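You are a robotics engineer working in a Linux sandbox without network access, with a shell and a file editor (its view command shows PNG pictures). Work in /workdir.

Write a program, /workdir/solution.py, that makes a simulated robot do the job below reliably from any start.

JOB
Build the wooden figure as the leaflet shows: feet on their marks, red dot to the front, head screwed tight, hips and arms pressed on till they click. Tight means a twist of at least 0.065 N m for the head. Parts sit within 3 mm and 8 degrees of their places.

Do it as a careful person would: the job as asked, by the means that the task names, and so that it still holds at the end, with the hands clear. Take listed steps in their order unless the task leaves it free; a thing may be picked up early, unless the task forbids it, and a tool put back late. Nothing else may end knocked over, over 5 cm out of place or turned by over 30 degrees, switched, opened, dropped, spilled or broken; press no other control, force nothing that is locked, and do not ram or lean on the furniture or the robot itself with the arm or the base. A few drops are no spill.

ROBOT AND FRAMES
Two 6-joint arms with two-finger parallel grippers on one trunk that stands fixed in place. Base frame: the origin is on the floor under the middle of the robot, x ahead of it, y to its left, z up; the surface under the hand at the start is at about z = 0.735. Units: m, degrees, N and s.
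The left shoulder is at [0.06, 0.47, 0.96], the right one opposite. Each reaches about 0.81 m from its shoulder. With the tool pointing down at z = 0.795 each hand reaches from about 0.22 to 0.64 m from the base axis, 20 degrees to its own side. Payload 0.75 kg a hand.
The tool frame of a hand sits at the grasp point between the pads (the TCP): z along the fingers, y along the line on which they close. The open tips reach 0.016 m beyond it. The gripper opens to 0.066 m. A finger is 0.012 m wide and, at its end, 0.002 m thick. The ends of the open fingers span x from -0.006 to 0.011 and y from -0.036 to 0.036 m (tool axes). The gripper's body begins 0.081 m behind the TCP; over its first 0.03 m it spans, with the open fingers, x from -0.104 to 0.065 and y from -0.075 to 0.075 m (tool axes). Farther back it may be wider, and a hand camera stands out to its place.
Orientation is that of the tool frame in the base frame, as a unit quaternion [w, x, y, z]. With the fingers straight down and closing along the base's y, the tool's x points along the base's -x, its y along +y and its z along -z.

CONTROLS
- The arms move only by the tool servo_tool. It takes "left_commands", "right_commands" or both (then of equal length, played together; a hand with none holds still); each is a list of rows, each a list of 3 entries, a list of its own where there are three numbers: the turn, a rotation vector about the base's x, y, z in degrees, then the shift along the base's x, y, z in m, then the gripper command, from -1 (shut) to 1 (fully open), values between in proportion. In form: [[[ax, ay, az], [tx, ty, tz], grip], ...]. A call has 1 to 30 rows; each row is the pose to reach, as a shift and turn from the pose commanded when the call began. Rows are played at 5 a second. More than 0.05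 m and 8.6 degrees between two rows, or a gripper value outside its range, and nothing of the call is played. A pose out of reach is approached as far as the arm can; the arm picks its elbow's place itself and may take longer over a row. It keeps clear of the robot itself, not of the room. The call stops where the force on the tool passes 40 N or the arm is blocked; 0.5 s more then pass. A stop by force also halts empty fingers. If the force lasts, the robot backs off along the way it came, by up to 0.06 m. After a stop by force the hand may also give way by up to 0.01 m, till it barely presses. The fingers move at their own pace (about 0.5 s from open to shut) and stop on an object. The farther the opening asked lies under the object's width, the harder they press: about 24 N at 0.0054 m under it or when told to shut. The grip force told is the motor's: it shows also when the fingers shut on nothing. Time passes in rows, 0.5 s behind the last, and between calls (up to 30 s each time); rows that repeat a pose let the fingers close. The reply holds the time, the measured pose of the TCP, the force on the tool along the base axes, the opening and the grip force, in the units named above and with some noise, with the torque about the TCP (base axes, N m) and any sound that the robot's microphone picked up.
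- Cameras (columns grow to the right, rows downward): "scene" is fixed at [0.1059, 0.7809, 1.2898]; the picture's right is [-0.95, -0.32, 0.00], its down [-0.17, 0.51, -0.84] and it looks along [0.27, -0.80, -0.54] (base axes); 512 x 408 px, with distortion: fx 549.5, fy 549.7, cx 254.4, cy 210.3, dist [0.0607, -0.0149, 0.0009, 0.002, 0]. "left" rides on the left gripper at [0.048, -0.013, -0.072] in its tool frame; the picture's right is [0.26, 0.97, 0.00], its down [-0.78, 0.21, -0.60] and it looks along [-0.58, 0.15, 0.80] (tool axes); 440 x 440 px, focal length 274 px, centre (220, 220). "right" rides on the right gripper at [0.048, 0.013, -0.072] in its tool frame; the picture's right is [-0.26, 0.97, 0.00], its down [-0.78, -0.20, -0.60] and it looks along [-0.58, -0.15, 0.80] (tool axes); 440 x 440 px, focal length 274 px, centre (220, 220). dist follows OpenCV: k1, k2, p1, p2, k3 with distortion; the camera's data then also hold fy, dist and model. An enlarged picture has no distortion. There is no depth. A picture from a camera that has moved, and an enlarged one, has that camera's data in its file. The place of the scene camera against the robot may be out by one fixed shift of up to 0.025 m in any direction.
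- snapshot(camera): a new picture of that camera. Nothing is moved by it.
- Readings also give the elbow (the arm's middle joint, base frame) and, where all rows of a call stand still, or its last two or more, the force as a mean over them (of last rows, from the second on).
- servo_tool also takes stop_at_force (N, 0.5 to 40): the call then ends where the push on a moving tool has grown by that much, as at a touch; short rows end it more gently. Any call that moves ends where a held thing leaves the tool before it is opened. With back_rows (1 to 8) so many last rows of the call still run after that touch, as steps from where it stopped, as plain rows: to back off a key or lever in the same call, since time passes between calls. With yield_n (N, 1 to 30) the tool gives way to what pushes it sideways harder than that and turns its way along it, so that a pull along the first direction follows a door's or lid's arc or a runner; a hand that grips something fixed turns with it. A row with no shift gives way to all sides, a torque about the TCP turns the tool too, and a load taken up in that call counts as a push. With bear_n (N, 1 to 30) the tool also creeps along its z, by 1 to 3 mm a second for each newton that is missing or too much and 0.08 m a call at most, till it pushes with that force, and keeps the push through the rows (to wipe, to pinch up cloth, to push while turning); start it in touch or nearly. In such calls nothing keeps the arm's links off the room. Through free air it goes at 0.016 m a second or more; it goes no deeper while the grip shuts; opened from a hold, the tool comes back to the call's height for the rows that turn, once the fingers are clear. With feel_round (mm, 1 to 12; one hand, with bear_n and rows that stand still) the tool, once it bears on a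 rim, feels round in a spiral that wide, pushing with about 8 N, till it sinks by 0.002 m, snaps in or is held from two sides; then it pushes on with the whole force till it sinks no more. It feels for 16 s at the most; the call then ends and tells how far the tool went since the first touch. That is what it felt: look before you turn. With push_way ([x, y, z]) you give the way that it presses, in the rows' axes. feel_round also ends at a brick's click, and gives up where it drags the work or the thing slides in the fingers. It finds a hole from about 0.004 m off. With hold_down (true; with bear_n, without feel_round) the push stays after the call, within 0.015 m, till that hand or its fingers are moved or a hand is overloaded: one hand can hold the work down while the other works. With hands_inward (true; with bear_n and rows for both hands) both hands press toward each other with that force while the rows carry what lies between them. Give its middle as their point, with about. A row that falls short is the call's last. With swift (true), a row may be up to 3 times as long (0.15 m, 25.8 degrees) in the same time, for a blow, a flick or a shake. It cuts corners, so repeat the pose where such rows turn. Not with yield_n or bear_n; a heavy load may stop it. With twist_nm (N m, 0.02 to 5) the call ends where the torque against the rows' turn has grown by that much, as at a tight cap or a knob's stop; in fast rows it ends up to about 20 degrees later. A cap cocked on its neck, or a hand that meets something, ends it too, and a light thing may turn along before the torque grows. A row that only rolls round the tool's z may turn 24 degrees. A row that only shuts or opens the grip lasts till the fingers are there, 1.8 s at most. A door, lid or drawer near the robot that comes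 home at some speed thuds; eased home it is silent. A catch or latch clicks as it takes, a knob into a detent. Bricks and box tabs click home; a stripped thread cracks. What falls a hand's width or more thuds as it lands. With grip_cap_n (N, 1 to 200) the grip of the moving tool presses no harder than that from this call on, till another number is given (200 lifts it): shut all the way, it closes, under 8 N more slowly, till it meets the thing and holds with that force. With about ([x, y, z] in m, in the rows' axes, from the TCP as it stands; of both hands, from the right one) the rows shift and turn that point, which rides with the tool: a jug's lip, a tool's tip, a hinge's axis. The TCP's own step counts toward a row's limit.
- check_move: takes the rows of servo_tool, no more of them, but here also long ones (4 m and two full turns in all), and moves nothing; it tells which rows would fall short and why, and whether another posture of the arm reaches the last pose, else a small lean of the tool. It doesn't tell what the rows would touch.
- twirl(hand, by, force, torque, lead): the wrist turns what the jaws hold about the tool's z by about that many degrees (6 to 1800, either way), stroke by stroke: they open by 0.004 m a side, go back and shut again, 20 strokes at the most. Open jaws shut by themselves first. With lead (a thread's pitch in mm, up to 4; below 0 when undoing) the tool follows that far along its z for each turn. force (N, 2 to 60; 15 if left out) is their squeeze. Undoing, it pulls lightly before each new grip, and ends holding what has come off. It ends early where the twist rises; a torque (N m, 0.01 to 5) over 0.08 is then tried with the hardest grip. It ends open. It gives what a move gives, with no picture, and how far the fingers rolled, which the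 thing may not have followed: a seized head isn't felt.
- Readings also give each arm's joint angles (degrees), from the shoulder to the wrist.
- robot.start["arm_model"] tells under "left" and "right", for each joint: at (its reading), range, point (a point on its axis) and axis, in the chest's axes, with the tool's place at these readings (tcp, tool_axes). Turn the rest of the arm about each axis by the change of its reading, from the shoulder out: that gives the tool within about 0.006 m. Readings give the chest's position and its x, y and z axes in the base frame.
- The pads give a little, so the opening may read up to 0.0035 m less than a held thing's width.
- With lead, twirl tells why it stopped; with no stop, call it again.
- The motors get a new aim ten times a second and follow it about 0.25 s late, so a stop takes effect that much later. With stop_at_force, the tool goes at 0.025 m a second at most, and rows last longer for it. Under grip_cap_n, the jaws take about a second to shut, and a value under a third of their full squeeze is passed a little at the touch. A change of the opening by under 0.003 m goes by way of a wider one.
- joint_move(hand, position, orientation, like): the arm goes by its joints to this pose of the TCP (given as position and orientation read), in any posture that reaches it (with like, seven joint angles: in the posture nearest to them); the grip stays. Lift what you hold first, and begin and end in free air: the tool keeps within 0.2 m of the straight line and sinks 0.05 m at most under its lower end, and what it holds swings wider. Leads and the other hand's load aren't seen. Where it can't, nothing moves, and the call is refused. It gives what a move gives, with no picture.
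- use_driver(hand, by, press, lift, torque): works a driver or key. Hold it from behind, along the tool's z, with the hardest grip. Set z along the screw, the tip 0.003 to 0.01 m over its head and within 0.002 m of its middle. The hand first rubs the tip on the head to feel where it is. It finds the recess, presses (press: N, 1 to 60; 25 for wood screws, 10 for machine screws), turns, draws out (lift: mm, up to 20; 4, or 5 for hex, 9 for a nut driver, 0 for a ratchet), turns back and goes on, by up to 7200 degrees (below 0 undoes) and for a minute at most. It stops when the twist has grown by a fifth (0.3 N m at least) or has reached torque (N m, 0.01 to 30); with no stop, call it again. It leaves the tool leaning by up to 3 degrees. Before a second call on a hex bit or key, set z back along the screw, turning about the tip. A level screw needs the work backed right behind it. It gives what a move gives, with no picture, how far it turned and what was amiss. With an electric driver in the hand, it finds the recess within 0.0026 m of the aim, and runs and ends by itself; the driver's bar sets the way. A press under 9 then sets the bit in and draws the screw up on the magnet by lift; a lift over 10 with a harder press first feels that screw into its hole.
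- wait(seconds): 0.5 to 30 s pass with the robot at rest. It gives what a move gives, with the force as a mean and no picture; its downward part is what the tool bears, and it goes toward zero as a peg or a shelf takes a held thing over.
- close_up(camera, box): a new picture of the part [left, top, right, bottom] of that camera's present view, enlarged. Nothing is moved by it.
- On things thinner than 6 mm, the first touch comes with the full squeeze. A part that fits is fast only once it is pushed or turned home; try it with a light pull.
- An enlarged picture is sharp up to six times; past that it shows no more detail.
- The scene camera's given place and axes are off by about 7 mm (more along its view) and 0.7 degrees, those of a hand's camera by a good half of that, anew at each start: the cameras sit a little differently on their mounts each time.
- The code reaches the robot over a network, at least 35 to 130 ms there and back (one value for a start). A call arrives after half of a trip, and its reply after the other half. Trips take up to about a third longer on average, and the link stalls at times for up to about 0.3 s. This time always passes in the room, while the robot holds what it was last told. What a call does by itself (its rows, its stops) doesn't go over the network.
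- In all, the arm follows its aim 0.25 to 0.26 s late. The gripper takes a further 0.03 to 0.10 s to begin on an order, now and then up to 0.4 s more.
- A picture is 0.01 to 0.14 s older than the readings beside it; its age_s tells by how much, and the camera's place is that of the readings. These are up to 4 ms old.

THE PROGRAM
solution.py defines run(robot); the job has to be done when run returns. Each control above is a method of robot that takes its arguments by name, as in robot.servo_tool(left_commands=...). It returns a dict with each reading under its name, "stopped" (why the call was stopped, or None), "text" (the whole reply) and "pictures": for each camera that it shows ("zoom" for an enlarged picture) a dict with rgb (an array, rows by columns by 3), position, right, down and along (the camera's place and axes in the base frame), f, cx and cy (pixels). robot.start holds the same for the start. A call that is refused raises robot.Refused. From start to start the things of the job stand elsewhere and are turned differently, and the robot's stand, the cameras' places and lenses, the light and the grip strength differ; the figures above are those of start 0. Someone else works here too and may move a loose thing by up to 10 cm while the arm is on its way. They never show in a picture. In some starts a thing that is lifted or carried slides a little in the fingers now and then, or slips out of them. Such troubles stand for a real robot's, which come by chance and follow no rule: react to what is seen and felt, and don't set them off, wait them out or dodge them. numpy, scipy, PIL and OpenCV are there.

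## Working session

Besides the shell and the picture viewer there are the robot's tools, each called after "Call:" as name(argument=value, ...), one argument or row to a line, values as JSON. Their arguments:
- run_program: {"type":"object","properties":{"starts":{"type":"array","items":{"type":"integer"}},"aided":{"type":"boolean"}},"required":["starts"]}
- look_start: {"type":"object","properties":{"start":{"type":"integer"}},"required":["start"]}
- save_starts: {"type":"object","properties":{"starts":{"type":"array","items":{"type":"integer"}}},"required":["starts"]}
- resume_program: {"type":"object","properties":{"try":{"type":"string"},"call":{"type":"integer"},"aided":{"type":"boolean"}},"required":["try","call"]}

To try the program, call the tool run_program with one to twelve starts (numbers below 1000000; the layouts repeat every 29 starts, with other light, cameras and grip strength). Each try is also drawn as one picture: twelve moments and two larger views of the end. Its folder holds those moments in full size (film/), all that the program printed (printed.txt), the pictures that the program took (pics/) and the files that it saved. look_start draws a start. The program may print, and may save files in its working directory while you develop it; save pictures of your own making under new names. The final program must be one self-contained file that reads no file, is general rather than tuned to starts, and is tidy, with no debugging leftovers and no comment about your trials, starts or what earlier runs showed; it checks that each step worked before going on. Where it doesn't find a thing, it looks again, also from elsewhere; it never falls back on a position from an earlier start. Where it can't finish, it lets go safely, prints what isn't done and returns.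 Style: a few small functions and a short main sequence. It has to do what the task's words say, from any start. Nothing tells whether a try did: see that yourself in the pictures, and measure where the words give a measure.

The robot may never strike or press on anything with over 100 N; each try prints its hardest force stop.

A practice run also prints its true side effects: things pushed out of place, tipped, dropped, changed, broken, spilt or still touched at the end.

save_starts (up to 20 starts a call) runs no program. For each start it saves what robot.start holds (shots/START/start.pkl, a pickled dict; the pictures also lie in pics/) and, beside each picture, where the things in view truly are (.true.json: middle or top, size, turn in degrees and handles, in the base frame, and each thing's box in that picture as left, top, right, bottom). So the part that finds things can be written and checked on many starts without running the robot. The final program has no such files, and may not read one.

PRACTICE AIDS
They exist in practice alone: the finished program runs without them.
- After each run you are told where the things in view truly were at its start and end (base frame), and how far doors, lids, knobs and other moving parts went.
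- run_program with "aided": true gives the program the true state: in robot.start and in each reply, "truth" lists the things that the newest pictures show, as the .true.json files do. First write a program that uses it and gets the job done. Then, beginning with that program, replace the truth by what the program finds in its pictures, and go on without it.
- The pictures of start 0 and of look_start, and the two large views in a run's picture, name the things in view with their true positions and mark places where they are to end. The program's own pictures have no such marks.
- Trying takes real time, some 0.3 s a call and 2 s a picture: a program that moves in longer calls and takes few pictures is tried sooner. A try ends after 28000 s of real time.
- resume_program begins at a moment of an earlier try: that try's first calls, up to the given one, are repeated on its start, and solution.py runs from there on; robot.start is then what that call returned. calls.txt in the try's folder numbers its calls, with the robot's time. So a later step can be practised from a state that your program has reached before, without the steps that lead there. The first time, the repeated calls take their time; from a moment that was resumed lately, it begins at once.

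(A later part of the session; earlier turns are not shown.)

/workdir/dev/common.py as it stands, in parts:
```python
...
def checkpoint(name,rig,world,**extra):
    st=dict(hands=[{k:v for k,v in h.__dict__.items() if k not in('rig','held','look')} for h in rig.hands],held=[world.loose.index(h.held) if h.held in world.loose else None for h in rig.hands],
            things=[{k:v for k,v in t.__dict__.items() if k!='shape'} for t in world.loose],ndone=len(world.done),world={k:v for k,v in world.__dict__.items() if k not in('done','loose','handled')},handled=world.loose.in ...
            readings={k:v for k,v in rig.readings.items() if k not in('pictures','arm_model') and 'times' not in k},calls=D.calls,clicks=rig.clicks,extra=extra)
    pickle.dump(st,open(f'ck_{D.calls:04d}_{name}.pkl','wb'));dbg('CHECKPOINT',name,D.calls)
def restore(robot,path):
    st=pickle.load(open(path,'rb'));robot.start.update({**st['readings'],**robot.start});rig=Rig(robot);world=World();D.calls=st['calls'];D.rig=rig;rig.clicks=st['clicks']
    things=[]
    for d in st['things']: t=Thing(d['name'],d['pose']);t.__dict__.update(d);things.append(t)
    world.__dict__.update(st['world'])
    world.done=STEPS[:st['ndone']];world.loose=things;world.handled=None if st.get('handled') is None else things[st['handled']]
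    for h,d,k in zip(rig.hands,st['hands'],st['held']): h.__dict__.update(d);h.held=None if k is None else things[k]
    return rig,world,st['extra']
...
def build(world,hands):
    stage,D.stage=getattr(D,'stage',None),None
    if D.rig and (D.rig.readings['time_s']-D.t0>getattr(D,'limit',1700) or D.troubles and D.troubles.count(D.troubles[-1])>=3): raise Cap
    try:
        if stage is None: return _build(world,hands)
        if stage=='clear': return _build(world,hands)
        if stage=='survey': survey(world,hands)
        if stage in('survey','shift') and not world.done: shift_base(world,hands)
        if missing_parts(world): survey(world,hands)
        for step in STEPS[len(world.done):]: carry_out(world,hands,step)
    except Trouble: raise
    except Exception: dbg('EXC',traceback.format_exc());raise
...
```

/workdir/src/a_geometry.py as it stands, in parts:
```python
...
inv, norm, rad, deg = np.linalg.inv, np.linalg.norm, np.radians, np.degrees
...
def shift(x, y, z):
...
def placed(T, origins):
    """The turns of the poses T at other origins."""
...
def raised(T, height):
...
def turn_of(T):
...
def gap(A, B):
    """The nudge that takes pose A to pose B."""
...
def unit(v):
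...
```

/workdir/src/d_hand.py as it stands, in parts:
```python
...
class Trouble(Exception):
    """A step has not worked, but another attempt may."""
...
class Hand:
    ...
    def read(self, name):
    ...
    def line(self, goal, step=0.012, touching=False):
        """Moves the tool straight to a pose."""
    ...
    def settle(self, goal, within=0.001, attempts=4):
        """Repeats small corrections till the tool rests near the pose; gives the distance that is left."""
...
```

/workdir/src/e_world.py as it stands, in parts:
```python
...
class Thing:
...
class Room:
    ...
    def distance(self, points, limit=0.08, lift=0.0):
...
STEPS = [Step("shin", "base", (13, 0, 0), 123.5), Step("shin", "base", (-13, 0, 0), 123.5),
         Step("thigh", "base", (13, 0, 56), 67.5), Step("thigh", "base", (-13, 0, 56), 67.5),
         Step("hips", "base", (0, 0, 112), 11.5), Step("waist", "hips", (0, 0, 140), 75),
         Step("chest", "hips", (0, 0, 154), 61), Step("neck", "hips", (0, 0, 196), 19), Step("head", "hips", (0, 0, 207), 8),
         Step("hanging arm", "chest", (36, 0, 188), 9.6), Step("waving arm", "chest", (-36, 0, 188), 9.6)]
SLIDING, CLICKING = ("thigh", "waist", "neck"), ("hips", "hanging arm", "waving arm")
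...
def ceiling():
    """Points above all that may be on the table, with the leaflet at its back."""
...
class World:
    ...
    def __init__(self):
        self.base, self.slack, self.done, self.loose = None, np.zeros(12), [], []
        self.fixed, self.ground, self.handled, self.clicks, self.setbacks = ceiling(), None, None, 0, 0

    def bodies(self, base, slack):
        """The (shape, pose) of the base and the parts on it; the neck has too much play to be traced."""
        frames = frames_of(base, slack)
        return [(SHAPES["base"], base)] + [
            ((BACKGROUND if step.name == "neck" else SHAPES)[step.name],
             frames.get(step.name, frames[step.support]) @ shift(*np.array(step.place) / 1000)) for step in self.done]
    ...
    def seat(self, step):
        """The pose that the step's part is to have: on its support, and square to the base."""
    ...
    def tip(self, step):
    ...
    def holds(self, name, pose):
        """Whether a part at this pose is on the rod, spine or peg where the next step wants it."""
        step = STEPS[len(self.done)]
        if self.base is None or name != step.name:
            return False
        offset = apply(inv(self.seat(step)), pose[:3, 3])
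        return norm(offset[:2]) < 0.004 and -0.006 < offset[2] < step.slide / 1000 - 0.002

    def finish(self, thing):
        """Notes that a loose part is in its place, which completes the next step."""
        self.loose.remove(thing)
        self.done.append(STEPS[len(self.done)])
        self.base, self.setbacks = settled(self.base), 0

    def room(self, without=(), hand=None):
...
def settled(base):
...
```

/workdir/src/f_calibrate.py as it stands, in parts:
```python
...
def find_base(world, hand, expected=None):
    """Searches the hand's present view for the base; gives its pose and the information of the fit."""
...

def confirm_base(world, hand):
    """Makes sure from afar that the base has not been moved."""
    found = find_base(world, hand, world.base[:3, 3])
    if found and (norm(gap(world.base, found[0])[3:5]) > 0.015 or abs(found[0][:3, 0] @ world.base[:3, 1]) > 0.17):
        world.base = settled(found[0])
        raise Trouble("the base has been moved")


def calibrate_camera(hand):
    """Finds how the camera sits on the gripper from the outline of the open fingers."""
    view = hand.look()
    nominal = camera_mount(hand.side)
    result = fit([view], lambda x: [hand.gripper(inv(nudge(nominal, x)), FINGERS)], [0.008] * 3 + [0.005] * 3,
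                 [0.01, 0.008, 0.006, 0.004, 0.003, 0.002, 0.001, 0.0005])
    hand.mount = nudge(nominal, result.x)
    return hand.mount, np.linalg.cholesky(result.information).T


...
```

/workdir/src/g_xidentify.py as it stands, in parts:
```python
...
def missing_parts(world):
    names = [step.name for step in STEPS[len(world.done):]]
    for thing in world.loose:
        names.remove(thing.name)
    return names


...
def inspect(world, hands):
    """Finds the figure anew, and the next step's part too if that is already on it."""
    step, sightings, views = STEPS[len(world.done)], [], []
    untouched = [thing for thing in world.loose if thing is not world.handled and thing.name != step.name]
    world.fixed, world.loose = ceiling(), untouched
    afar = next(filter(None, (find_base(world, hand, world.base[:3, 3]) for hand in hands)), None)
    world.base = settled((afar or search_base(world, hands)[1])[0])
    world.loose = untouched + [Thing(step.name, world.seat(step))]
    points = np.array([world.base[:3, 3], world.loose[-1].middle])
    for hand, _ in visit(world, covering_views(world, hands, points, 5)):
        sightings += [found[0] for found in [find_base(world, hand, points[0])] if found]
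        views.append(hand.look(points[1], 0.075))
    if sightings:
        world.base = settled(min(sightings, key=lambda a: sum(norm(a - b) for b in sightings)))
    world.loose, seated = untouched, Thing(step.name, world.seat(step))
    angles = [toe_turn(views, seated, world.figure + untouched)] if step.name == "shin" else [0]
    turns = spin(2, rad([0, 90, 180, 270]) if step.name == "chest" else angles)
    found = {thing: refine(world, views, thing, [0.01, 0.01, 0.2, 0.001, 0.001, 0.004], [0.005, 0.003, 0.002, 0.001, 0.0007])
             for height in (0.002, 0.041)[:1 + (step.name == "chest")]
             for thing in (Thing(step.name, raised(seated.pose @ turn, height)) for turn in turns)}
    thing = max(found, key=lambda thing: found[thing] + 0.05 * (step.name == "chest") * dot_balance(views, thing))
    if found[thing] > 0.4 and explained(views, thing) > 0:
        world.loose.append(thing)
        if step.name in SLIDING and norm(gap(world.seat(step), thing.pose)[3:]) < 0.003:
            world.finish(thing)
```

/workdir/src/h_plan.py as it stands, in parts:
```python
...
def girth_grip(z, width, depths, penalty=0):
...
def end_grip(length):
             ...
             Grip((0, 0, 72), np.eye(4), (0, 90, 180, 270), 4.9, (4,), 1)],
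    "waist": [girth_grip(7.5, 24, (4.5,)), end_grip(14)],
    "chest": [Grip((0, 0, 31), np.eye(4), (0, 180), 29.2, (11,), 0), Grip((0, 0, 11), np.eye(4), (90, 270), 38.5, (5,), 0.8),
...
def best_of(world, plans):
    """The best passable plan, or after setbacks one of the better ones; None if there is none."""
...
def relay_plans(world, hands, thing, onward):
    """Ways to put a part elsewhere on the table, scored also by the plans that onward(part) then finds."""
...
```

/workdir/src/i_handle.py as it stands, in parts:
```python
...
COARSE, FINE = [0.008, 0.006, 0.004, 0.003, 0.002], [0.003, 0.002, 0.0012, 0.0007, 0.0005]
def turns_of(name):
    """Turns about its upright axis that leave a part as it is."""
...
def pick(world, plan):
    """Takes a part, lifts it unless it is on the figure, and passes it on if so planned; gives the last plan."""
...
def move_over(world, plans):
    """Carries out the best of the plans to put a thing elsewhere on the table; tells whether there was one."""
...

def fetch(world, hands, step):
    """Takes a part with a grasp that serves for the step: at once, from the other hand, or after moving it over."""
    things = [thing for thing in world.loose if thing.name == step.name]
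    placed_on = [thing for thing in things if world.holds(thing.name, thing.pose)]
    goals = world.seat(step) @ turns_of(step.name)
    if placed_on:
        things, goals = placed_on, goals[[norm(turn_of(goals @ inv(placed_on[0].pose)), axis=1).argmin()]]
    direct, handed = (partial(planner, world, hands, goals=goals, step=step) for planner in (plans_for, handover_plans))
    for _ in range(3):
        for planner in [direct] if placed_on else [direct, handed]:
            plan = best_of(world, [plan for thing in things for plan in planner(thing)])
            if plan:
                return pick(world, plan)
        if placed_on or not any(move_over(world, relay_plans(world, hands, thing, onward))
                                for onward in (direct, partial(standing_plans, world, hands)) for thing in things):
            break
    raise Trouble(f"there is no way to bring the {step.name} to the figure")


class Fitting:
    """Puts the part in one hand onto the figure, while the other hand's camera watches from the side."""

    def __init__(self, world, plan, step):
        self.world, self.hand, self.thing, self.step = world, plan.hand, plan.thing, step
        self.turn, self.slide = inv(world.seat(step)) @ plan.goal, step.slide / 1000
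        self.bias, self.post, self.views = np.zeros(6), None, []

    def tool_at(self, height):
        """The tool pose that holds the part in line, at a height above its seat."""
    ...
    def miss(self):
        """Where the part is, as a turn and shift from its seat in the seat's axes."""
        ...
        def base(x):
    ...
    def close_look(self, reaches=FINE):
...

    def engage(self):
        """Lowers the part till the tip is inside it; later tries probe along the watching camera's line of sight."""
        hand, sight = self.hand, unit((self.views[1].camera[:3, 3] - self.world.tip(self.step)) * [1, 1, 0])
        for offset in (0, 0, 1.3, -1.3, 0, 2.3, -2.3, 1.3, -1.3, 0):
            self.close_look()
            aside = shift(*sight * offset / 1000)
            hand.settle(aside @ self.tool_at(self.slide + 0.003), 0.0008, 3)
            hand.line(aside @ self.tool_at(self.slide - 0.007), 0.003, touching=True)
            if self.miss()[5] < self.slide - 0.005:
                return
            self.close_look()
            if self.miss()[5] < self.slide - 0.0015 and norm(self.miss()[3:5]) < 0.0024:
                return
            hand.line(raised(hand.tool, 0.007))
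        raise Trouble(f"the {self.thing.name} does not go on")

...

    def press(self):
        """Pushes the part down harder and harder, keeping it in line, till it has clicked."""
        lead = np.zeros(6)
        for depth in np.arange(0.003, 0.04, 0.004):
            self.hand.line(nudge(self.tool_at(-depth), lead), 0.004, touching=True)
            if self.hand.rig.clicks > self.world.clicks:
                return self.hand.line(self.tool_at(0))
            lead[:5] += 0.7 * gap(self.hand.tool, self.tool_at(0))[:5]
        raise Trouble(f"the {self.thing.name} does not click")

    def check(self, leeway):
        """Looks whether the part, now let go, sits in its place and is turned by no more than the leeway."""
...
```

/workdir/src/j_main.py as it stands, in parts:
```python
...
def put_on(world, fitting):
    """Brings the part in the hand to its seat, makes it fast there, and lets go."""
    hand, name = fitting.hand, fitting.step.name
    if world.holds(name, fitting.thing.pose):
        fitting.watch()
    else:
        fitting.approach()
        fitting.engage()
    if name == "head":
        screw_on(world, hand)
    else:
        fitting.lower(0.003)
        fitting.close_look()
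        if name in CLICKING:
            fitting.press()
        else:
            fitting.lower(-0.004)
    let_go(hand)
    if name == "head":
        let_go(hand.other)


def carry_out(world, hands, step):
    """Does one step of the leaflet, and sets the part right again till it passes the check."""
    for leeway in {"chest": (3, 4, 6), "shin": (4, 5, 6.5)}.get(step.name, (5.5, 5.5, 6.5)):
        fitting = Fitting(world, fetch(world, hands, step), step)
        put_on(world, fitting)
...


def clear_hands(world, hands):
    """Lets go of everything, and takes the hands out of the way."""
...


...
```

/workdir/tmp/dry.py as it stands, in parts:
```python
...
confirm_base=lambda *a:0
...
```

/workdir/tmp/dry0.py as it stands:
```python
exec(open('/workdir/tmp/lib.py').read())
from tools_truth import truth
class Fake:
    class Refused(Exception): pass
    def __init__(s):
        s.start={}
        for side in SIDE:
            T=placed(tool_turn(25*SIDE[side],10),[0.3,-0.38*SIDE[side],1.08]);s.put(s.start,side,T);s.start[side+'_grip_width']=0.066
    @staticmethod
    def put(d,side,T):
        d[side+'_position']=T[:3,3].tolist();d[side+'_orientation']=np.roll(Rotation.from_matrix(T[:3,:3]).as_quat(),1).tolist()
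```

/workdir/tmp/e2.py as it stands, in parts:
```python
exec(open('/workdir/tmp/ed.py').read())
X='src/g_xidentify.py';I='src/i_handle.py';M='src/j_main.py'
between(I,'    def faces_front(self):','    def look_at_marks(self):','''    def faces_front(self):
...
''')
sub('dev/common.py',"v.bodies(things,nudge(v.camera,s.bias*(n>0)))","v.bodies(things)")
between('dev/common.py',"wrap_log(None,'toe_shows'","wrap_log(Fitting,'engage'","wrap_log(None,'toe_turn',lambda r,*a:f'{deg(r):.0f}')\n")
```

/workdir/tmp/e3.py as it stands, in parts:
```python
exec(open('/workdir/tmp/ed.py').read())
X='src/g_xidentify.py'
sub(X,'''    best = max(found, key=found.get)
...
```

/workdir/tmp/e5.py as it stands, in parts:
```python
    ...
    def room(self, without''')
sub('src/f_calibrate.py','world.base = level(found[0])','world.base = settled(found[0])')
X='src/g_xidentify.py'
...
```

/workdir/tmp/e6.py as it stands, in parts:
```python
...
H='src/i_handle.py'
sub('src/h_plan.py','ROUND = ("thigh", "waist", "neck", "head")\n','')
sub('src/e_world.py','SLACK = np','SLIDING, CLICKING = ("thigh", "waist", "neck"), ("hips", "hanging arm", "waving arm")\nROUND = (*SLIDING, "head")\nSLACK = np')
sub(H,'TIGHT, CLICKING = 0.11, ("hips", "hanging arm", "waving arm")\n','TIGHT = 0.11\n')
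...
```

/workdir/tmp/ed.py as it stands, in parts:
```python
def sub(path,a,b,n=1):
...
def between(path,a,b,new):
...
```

View /workdir/runs/024_start15/film.png

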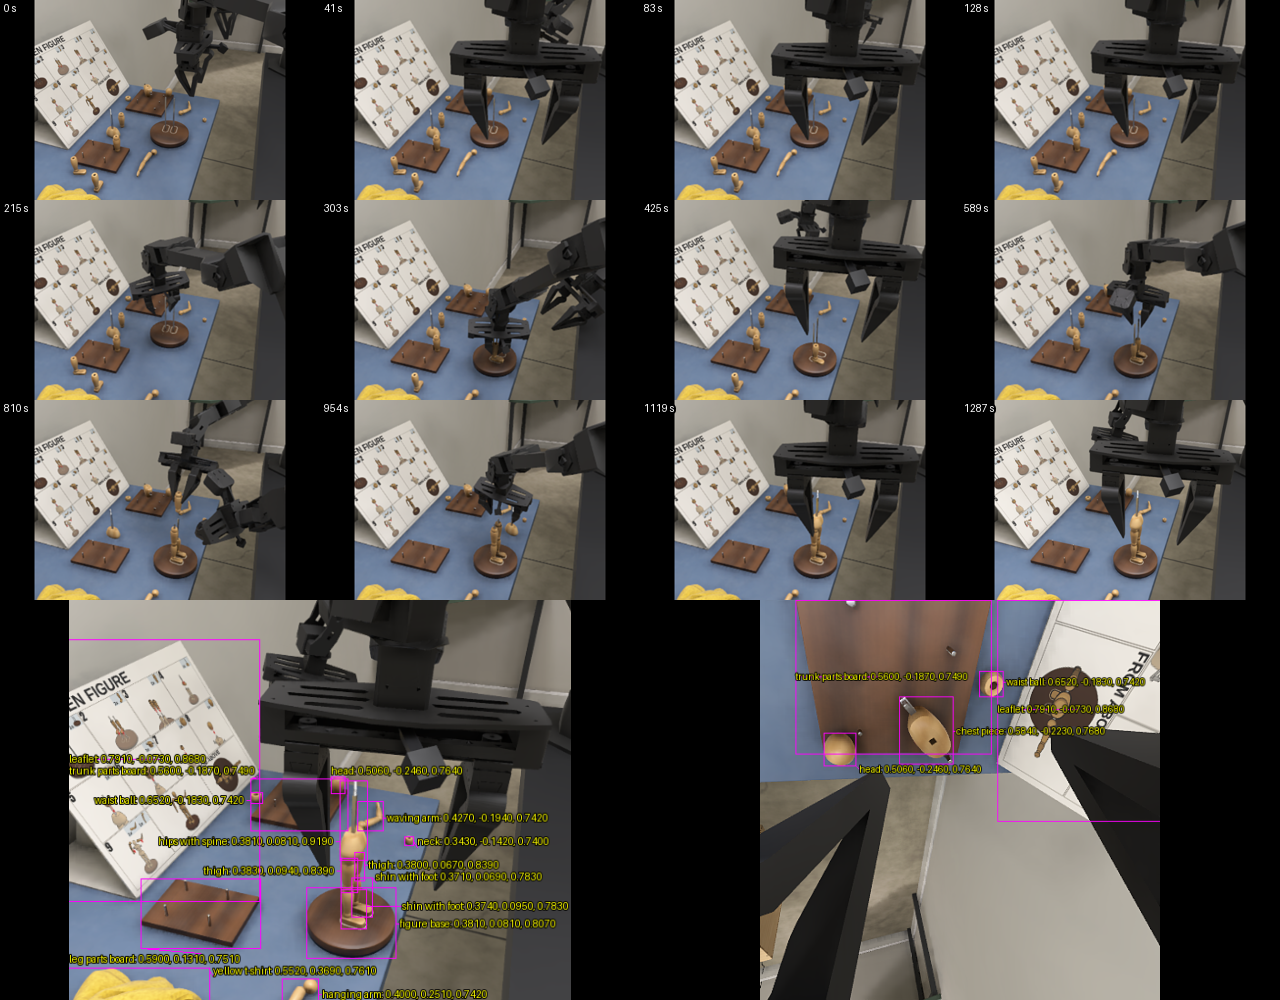

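```bash
cd /workdir; cat > tmp/e4.py <<'EOF'
exec(open('/workdir/tmp/ed.py').read())
X='src/g_xidentify.py';I='src/i_handle.py';M='src/j_main.py';W='src/e_world.py';C='src/f_calibrate.py';P='src/h_plan.py'
# neighbours
between(I,'def fetch(world, hands, step):','class Fitting:','''def make_way(world, hands, thing):
    """Moves the nearest of a part's neighbours elsewhere; tells whether one could be moved."""
    others = sorted(world.loose, key=lambda other: norm(other.middle - thing.middle))[1:]
    return any(move_over(world, relay_plans(world, hands, other, partial(standing_plans, world, hands)))
               for other in others if norm(other.middle - thing.middle) < 0.17)


def fetch(world, hands, step):
    """Takes a part with a grasp that serves for the step: at once, from the other hand, or after moving things over."""
    things = [thing for thing in world.loose if thing.name == step.name]
    placed_on = [thing for thing in things if world.holds(thing.name, thing.pose)]
    goals = world.seat(step) @ turns_of(step.name)
    if placed_on:
        things, goals = placed_on, goals[[norm(turn_of(goals @ inv(placed_on[0].pose)), axis=1).argmin()]]
    direct, handed = (partial(planner, world, hands, goals=goals, step=step) for planner in (plans_for, handover_plans))
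    for _ in range(5):
        for planner in [direct] if placed_on else [direct, handed]:
            plan = best_of(world, [plan for thing in things for plan in planner(thing)])
            if plan:
                return pick(world, plan)
        moved = not placed_on and any(move_over(world, relay_plans(world, hands, thing, onward))
                                      for onward in (direct, partial(standing_plans, world, hands)) for thing in things)
        if not moved and not (world.setbacks and make_way(world, hands, things[0])):
            break
    raise Trouble(f"there is no way to bring the {step.name} to the figure")


''')
# engage / lower
between(I,'    def engage(self):','    def press(self):','''    def follow(self):
        """Takes a close look; a part that is no longer in the fingers as it was is lifted clear of the tip."""
        if self.close_look()[0] < 0.3 and self.close_look(COARSE + FINE[2:])[0] < 0.4:
            self.hand.line(raised(self.hand.tool, self.slide + 0.016 - self.miss()[5]), 0.006)
            raise Trouble(f"the {self.thing.name} has slipped in the fingers")

    def engage(self):
        """Lowers the part till the tip is inside it; later tries probe along the watching camera's line of sight."""
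        hand, sight = self.hand, unit((self.views[1].camera[:3, 3] - self.world.tip(self.step)) * [1, 1, 0])
        for offset in (0, 0, 1.3, -1.3, 0, 2.3, -2.3, 1.3, -1.3, 0):
            self.follow()
            aside = shift(*sight * offset / 1000)
            hand.settle(aside @ self.tool_at(self.slide + 0.003), 0.0008, 3)
            hand.line(aside @ self.tool_at(self.slide - 0.007), 0.003, touching=True)
            self.follow()
            depth, off_line = self.slide - self.miss()[5], norm(self.miss()[3:5])
            if depth > 0.0015 and off_line < (0.0024 if depth < 0.004 else 0.004):
                return
            hand.line(raised(hand.tool, max(0.007, depth + 0.004)))
        raise Trouble(f"the {self.thing.name} does not go on")

    def lower(self, height):
        """Slides the part down to a height above its seat, in stages.

        Where it sticks, it is lined up anew and pushed a little farther; a round part that keeps sticking
        is left to slide the last bit by itself.
        """
        jams = 0
        while jams < 10:
            stage = max(self.miss()[5] - 0.025, height)
            self.hand.line(self.tool_at(stage - 0.002 * min(jams, 4)), 0.006, touching=True)
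            if self.miss()[5] > max(stage, 0) + 0.005:
                self.hand.line(self.tool_at(self.miss()[5] + 0.003))
                self.follow()
                self.hand.settle(self.tool_at(self.miss()[5]), 0.0008, 2)
                jams += 1
                if self.thing.name in SLIDING and jams > 1 and self.miss()[5] < min(0.025, self.slide - 0.008):
                    return
            elif stage == height:
                return
        raise Trouble(f"the {self.thing.name} does not slide down")

''')
sub(M,'''        fitting.close_look()
        if name in CLICKING''','''        fitting.follow()
        if name in CLICKING''')
# bearing of the base
between(C,'def confirm_base(world, hand):','def calibrate_camera(hand):','''def confirm_base(world, hand):
    """Makes sure from afar that the base has not been moved; one picture tells its bearing better than its distance."""
    found = find_base(world, hand, world.base[:3, 3])
    if found:
        pose, eye = found[0], (hand.tool @ hand.mount)[:3, 3]
        pose = placed(pose, eye + (pose[:3, 3] - eye) * (world.base[2, 3] - eye[2]) / (pose[2, 3] - eye[2]))
        if norm(gap(world.base, pose)[3:5]) > 0.015 or abs(pose[:3, 0] @ world.base[:3, 1]) > 0.17:
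            world.base = settled(pose)
            raise Trouble("the base has been moved")


''')
# steps as a list of its own, so that one can be opened again
sub(W,'''        self.base, self.slack, self.done, self.loose = None, np.zeros(12), [], []
        self.fixed, self.ground, self.handled, self.clicks, self.setbacks = ceiling(), None, None, 0, 0
''','''        self.base, self.slack, self.done, self.loose = None, np.zeros(12), [], []
        self.fixed, self.ground, self.handled = ceiling(), None, None
        self.clicks = self.setbacks = self.reopened = 0

    @property
    def todo(self):
        return [step for step in STEPS if step not in self.done]
''')
sub(W,'step = STEPS[len(self.done)]','step = self.todo[0]')
sub(W,'''        self.done.append(STEPS[len(self.done)])
        self.base, self.setbacks = settled(self.base), 0
''','''        self.done.append(self.todo[0])
        self.base, self.setbacks = settled(self.base), 0

    def reopen(self, step):
        """Takes a step as not yet done, and gives its part, which now counts as loose."""
        self.done.remove(step)
        self.loose.append(Thing(step.name, self.seat(step)))
        self.reopened += 1
        return self.loose[-1]
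''')
sub(X,'STEPS[len(world.done):]','world.todo');sub(X,'STEPS[len(world.done)], [], []','world.todo[0], [], []')
between(M,'def carry_out(world, hands, step):','def clear_hands(','''def recheck_first_foot(world, fitting):
    """Opens the other shin's step again, unless the fingers have passed that shin without turning it."""
    fitting.step = world.done[0]
    fitting.thing = world.reopen(fitting.step)
    if fitting.check(rad(4)):
        world.finish(fitting.thing)


def carry_out(world, hands, step):
    """Does one step of the leaflet, and sets the part right again till it passes the check."""
    for leeway in {"chest": (3, 4, 6), "shin": (3.5, 4.5, 6)}.get(step.name, (5.5, 5.5, 6.5)):
        fitting = Fitting(world, fetch(world, hands, step), step)
        put_on(world, fitting)
        if fitting.check(rad(leeway)):
            break
    else:
        raise Trouble(f"the {step.name} does not sit in its place")
    world.clicks = fitting.hand.rig.clicks
    world.finish(fitting.thing)
    if len(world.done) == 2 and world.reopened < 3:
        recheck_first_foot(world, fitting)


''')
sub(M,'''    for step in STEPS[len(world.done):]:
        carry_out(world, hands, step)''','''    while world.todo:
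        carry_out(world, hands, world.todo[0])''')
sub(M,'STEPS[len(world.done):]','world.todo')
D='dev/common.py'
sub(D,"for step in STEPS[len(world.done):]: carry_out(world,hands,step)","while world.todo: carry_out(world,hands,world.todo[0])")
sub(D,"ndone=len(world.done),","ndone=len(world.done),done=[STEPS.index(s) for s in world.done],")
sub(D,"world.done=STEPS[:st['ndone']]","world.done=[STEPS[k] for k in st.get('done',range(st['ndone']))]")
sub(P,'"waist": [girth_grip(7.5, 24, (4.5,)), end_grip(14)]','"waist": [girth_grip(7.5, 24, (4.5, 2.5)), end_grip(14)]')
EOF
python3 tmp/e4.py; grep -n "len(world.done)\|len(self.done)" src/*; cat tmp/dry.py
```

```text
src/i_handle.py:201:        return share([s[0] for s in result.support]), share([b for s in result.support for b in s[1:2 + len(world.done)]])
src/j_main.py:46:    if len(world.done) == 2 and world.reopened < 3:
import sys,time;sys.path.insert(0,'/workdir')
exec(open('/workdir/tmp/dry0.py').read())
def play(self,path,touching=False,slow=False):
    if len(path): Fake.put(self.rig.readings,self.side,links(self.side,path[-1])[2]);self.command=self.reading
Hand.play=play
W=[0]
def open_to(self,width,**k):
    self.grip=float(np.clip(2*width/FULL_OPENING-1,-1,1));self.rig.readings[self.side+'_grip_width']=min(width,.066) if width>0 else max(self.opening-SPARE-0.002,.003)
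Hand.open_to=open_to
def roll(self,angle,step,**k):
    q=self.q;q[5]+=angle;play(self,[q]);return {'stopped':'torque'}
Hand.roll=roll
Fitting.measure=lambda *a:(1,1)
Fitting.press=lambda s:s.hand.line(s.tool_at(0))
Fitting.check=lambda s,l:travel(s.world,s.hand.other,s.post,0.01) or True
Fitting.look_at_marks=lambda s:0
Fitting.faces_front=lambda s:True
refind=lambda *a:1
confirm_base=lambda *a:0
dot_balance=lambda *a:1
OUT=[]
_pick=pick
def pick(world,plan):
    t=plan.thing;on=world.base is not None and norm(plan.goal[:2,3]-world.base[:2,3])<0.05
    OUT.append(f"{t.name[:3]}{'' if on else 'H' if plan.then else '>'}{plan.hand.side[0].upper()}{plan.score:.1f}"+(f"({plan.goal[0,3]:.2f},{plan.goal[1,3]:.2f},{deg(wrap(heading(plan.goal[:,0])-np.pi/2)):.0f} n{reaches_to(plan.goal[:3,3])[0]:.3f})" if t.name=='base' else ''));return _pick(world,plan)
def setup(s):
    import os
    if os.path.exists(f'/workdir/tmp/worlds/{s}.pkl'):
        w=World();w.base,w.fixed,w.ground,L=pickle.load(open(f'/workdir/tmp/worlds/{s}.pkl','rb'));w.loose=[Thing(*a) for a in L];return w
    T=truth(s)
    if not any(t['name']=='leaflet' for t in T):
        b=[t for t in T if t['name']=='trunk parts board'][0];T.append(dict(name='leaflet',centre=[b['centre'][0]+.22,b['centre'][1]+.15,0],yaw=-90))
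    w=tworld(T);b=[t for t in T if t['name']=='figure base'][0];w.base=shift(*b['centre'][:2],DISC)@spin(2,rad(b['yaw']+180))
    w.loose=[rested(t,-t.pose[2,:3]) for t in w.loose]
    for t in w.loose: t.pose=raised(t.pose,max(0,TABLE-t.skin[:,2].min()))
    w.ground=np.where(MAP[...,1]>min(t.middle[1] for t in w.loose)-0.03,TABLE,np.nan)
    return w
if __name__=='__main__':
  for s in [int(a) for a in sys.argv[1:]] or range(29):
    rig=Rig(Fake());H=rig.hands;w=setup(s);OUT.clear();t0=time.time()
    OUT.append('n%.3f'%reaches_to(w.base[:3,3])[0])
    try:
        shift_base(w,H)
        for step in STEPS:
            if not any(t.name==step.name for t in w.loose): w.done.append(step);OUT.append('-');continue
            try: carry_out(w,H,step)
            except Trouble as e:
                import traceback;OUT.append(f'!!{step.name}: {e} {[f.name for f in traceback.extract_tb(e.__traceback__)][2:-1]}!!');w.loose.remove([t for t in w.loose if t.name==step.name][0]);w.done.append(step)
                for h in H: h.held=None;play(h,[h.solve(home(h))[0]])
        w.done=w.done[:];clear_hands(w,H)
    except Trouble as e: OUT.append(f'!!{e}!!')
    print(s,'%.0fs'%(time.time()-t0),' '.join(OUT),flush=True)
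```

```bash
cd /workdir && ls && wc -l src/*
```

```text
__pycache__
bak
build.py
dev
dev0.py
kin.py
montage.py
pics
runs
shots
showlog.py
solution.py
src
start0
tmp
tools_truth.py
   142 src/a_geometry.py
   134 src/b_shapes.py
   249 src/c_vision.py
   172 src/d_hand.py
   249 src/e_world.py
   175 src/f_calibrate.py
   104 src/g_survey.py
   233 src/g_xidentify.py
   285 src/h_plan.py
   369 src/i_handle.py
    89 src/j_main.py
  2201 total
```

```bash
cd /workdir && cat src/j_main.py && cat tmp/dry.py
```

```text
# ---------------------------------------------------------------- the job

def put_on(world, fitting):
    """Brings the part in the hand to its seat, makes it fast there, and lets go."""
    hand, name = fitting.hand, fitting.step.name
    if world.holds(name, fitting.thing.pose):
        fitting.watch()
    else:
        fitting.approach()
        fitting.engage()
    if name == "head":
        screw_on(world, hand)
    else:
        fitting.lower(0.003)
        fitting.follow()
        if name in CLICKING:
            fitting.press()
        else:
            fitting.lower(-0.004)
    let_go(hand)
    if name == "head":
        let_go(hand.other)


def recheck_first_foot(world, fitting):
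    """Opens the other shin's step again, unless the fingers have passed that shin without turning it."""
    fitting.step = world.done[0]
    fitting.thing = world.reopen(fitting.step)
    if fitting.check(rad(4)):
        world.finish(fitting.thing)


def carry_out(world, hands, step):
    """Does one step of the leaflet, and sets the part right again till it passes the check."""
    for leeway in {"chest": (3, 4, 6), "shin": (3.5, 4.5, 6)}.get(step.name, (5.5, 5.5, 6.5)):
        fitting = Fitting(world, fetch(world, hands, step), step)
        put_on(world, fitting)
        if fitting.check(rad(leeway)):
            break
    else:
        raise Trouble(f"the {step.name} does not sit in its place")
    world.clicks = fitting.hand.rig.clicks
    world.finish(fitting.thing)
    if len(world.done) == 2 and world.reopened < 3:
        recheck_first_foot(world, fitting)


def clear_hands(world, hands):
    """Lets go of everything, and takes the hands out of the way."""
    empty_hands(world, hands)
    for hand in sorted(hands, key=lambda hand: -hand.tool[2, 3]):
        travel_home(world, hand)


def build(world, hands):
    """Looks over the table and does all the steps that are left."""
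    if world.base is None:
        calibrate(world, hands)
    else:
        clear_hands(world, hands)
        inspect(world, hands)
    survey(world, hands)
    if not world.done and not any(world.holds(thing.name, thing.pose) for thing in world.loose):
        shift_base(world, hands)
    if missing_parts(world):
        survey(world, hands)
    while world.todo:
        carry_out(world, hands, world.todo[0])


def keep_trying(task, world, hands):
    """Repeats a task after each setback till it is through, or till too many come without a step getting done."""
    world.setbacks = 0
    while world.setbacks < 8:
        try:
            return task(world, hands)
        except (Trouble, ValueError, IndexError) as trouble:
            print("Setback:", trouble)
            world.setbacks += 1


def run(robot):
    hands, world = Rig(robot).hands, World()
    keep_trying(build, world, hands)
    keep_trying(clear_hands, world, hands)
    left = [step.name for step in world.todo]
    print("Not done: " + ", ".join(left) if left else "The figure is built.")
import sys,time;sys.path.insert(0,'/workdir')
exec(open('/workdir/tmp/dry0.py').read())
def play(self,path,touching=False,slow=False):
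    if len(path): Fake.put(self.rig.readings,self.side,links(self.side,path[-1])[2]);self.command=self.reading
Hand.play=play
W=[0]
def open_to(self,width,**k):
    self.grip=float(np.clip(2*width/FULL_OPENING-1,-1,1));self.rig.readings[self.side+'_grip_width']=min(width,.066) if width>0 else max(self.opening-SPARE-0.002,.003)
Hand.open_to=open_to
def roll(self,angle,step,**k):
    q=self.q;q[5]+=angle;play(self,[q]);return {'stopped':'torque'}
Hand.roll=roll
Fitting.measure=lambda *a:(1,1)
Fitting.press=lambda s:s.hand.line(s.tool_at(0))
Fitting.check=lambda s,l:travel(s.world,s.hand.other,s.post,0.01) or True
Fitting.look_at_marks=lambda s:0
Fitting.faces_front=lambda s:True
refind=lambda *a:1
confirm_base=lambda *a:0
dot_balance=lambda *a:1
OUT=[]
_pick=pick
def pick(world,plan):
    t=plan.thing;on=world.base is not None and norm(plan.goal[:2,3]-world.base[:2,3])<0.05
    OUT.append(f"{t.name[:3]}{'' if on else 'H' if plan.then else '>'}{plan.hand.side[0].upper()}{plan.score:.1f}"+(f"({plan.goal[0,3]:.2f},{plan.goal[1,3]:.2f},{deg(wrap(heading(plan.goal[:,0])-np.pi/2)):.0f} n{reaches_to(plan.goal[:3,3])[0]:.3f})" if t.name=='base' else ''));return _pick(world,plan)
def setup(s):
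    import os
    if os.path.exists(f'/workdir/tmp/worlds/{s}.pkl'):
        w=World();w.base,w.fixed,w.ground,L=pickle.load(open(f'/workdir/tmp/worlds/{s}.pkl','rb'));w.loose=[Thing(*a) for a in L];return w
    T=truth(s)
    if not any(t['name']=='leaflet' for t in T):
        b=[t for t in T if t['name']=='trunk parts board'][0];T.append(dict(name='leaflet',centre=[b['centre'][0]+.22,b['centre'][1]+.15,0],yaw=-90))
    w=tworld(T);b=[t for t in T if t['name']=='figure base'][0];w.base=shift(*b['centre'][:2],DISC)@spin(2,rad(b['yaw']+180))
    w.loose=[rested(t,-t.pose[2,:3]) for t in w.loose]
    for t in w.loose: t.pose=raised(t.pose,max(0,TABLE-t.skin[:,2].min()))
    w.ground=np.where(MAP[...,1]>min(t.middle[1] for t in w.loose)-0.03,TABLE,np.nan)
    return w
if __name__=='__main__':
  for s in [int(a) for a in sys.argv[1:]] or range(29):
    rig=Rig(Fake());H=rig.hands;w=setup(s);OUT.clear();t0=time.time()
    OUT.append('n%.3f'%reaches_to(w.base[:3,3])[0])
    try:
        shift_base(w,H)
        for step in STEPS:
            if not any(t.name==step.name for t in w.loose): w.done.append(step);OUT.append('-');continue
            try: carry_out(w,H,step)
            except Trouble as e:
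                import traceback;OUT.append(f'!!{step.name}: {e} {[f.name for f in traceback.extract_tb(e.__traceback__)][2:-1]}!!');w.loose.remove([t for t in w.loose if t.name==step.name][0]);w.done.append(step)
                for h in H: h.held=None;play(h,[h.solve(home(h))[0]])
        w.done=w.done[:];clear_hands(w,H)
    except Trouble as e: OUT.append(f'!!{e}!!')
    print(s,'%.0fs'%(time.time()-t0),' '.join(OUT),flush=True)
```

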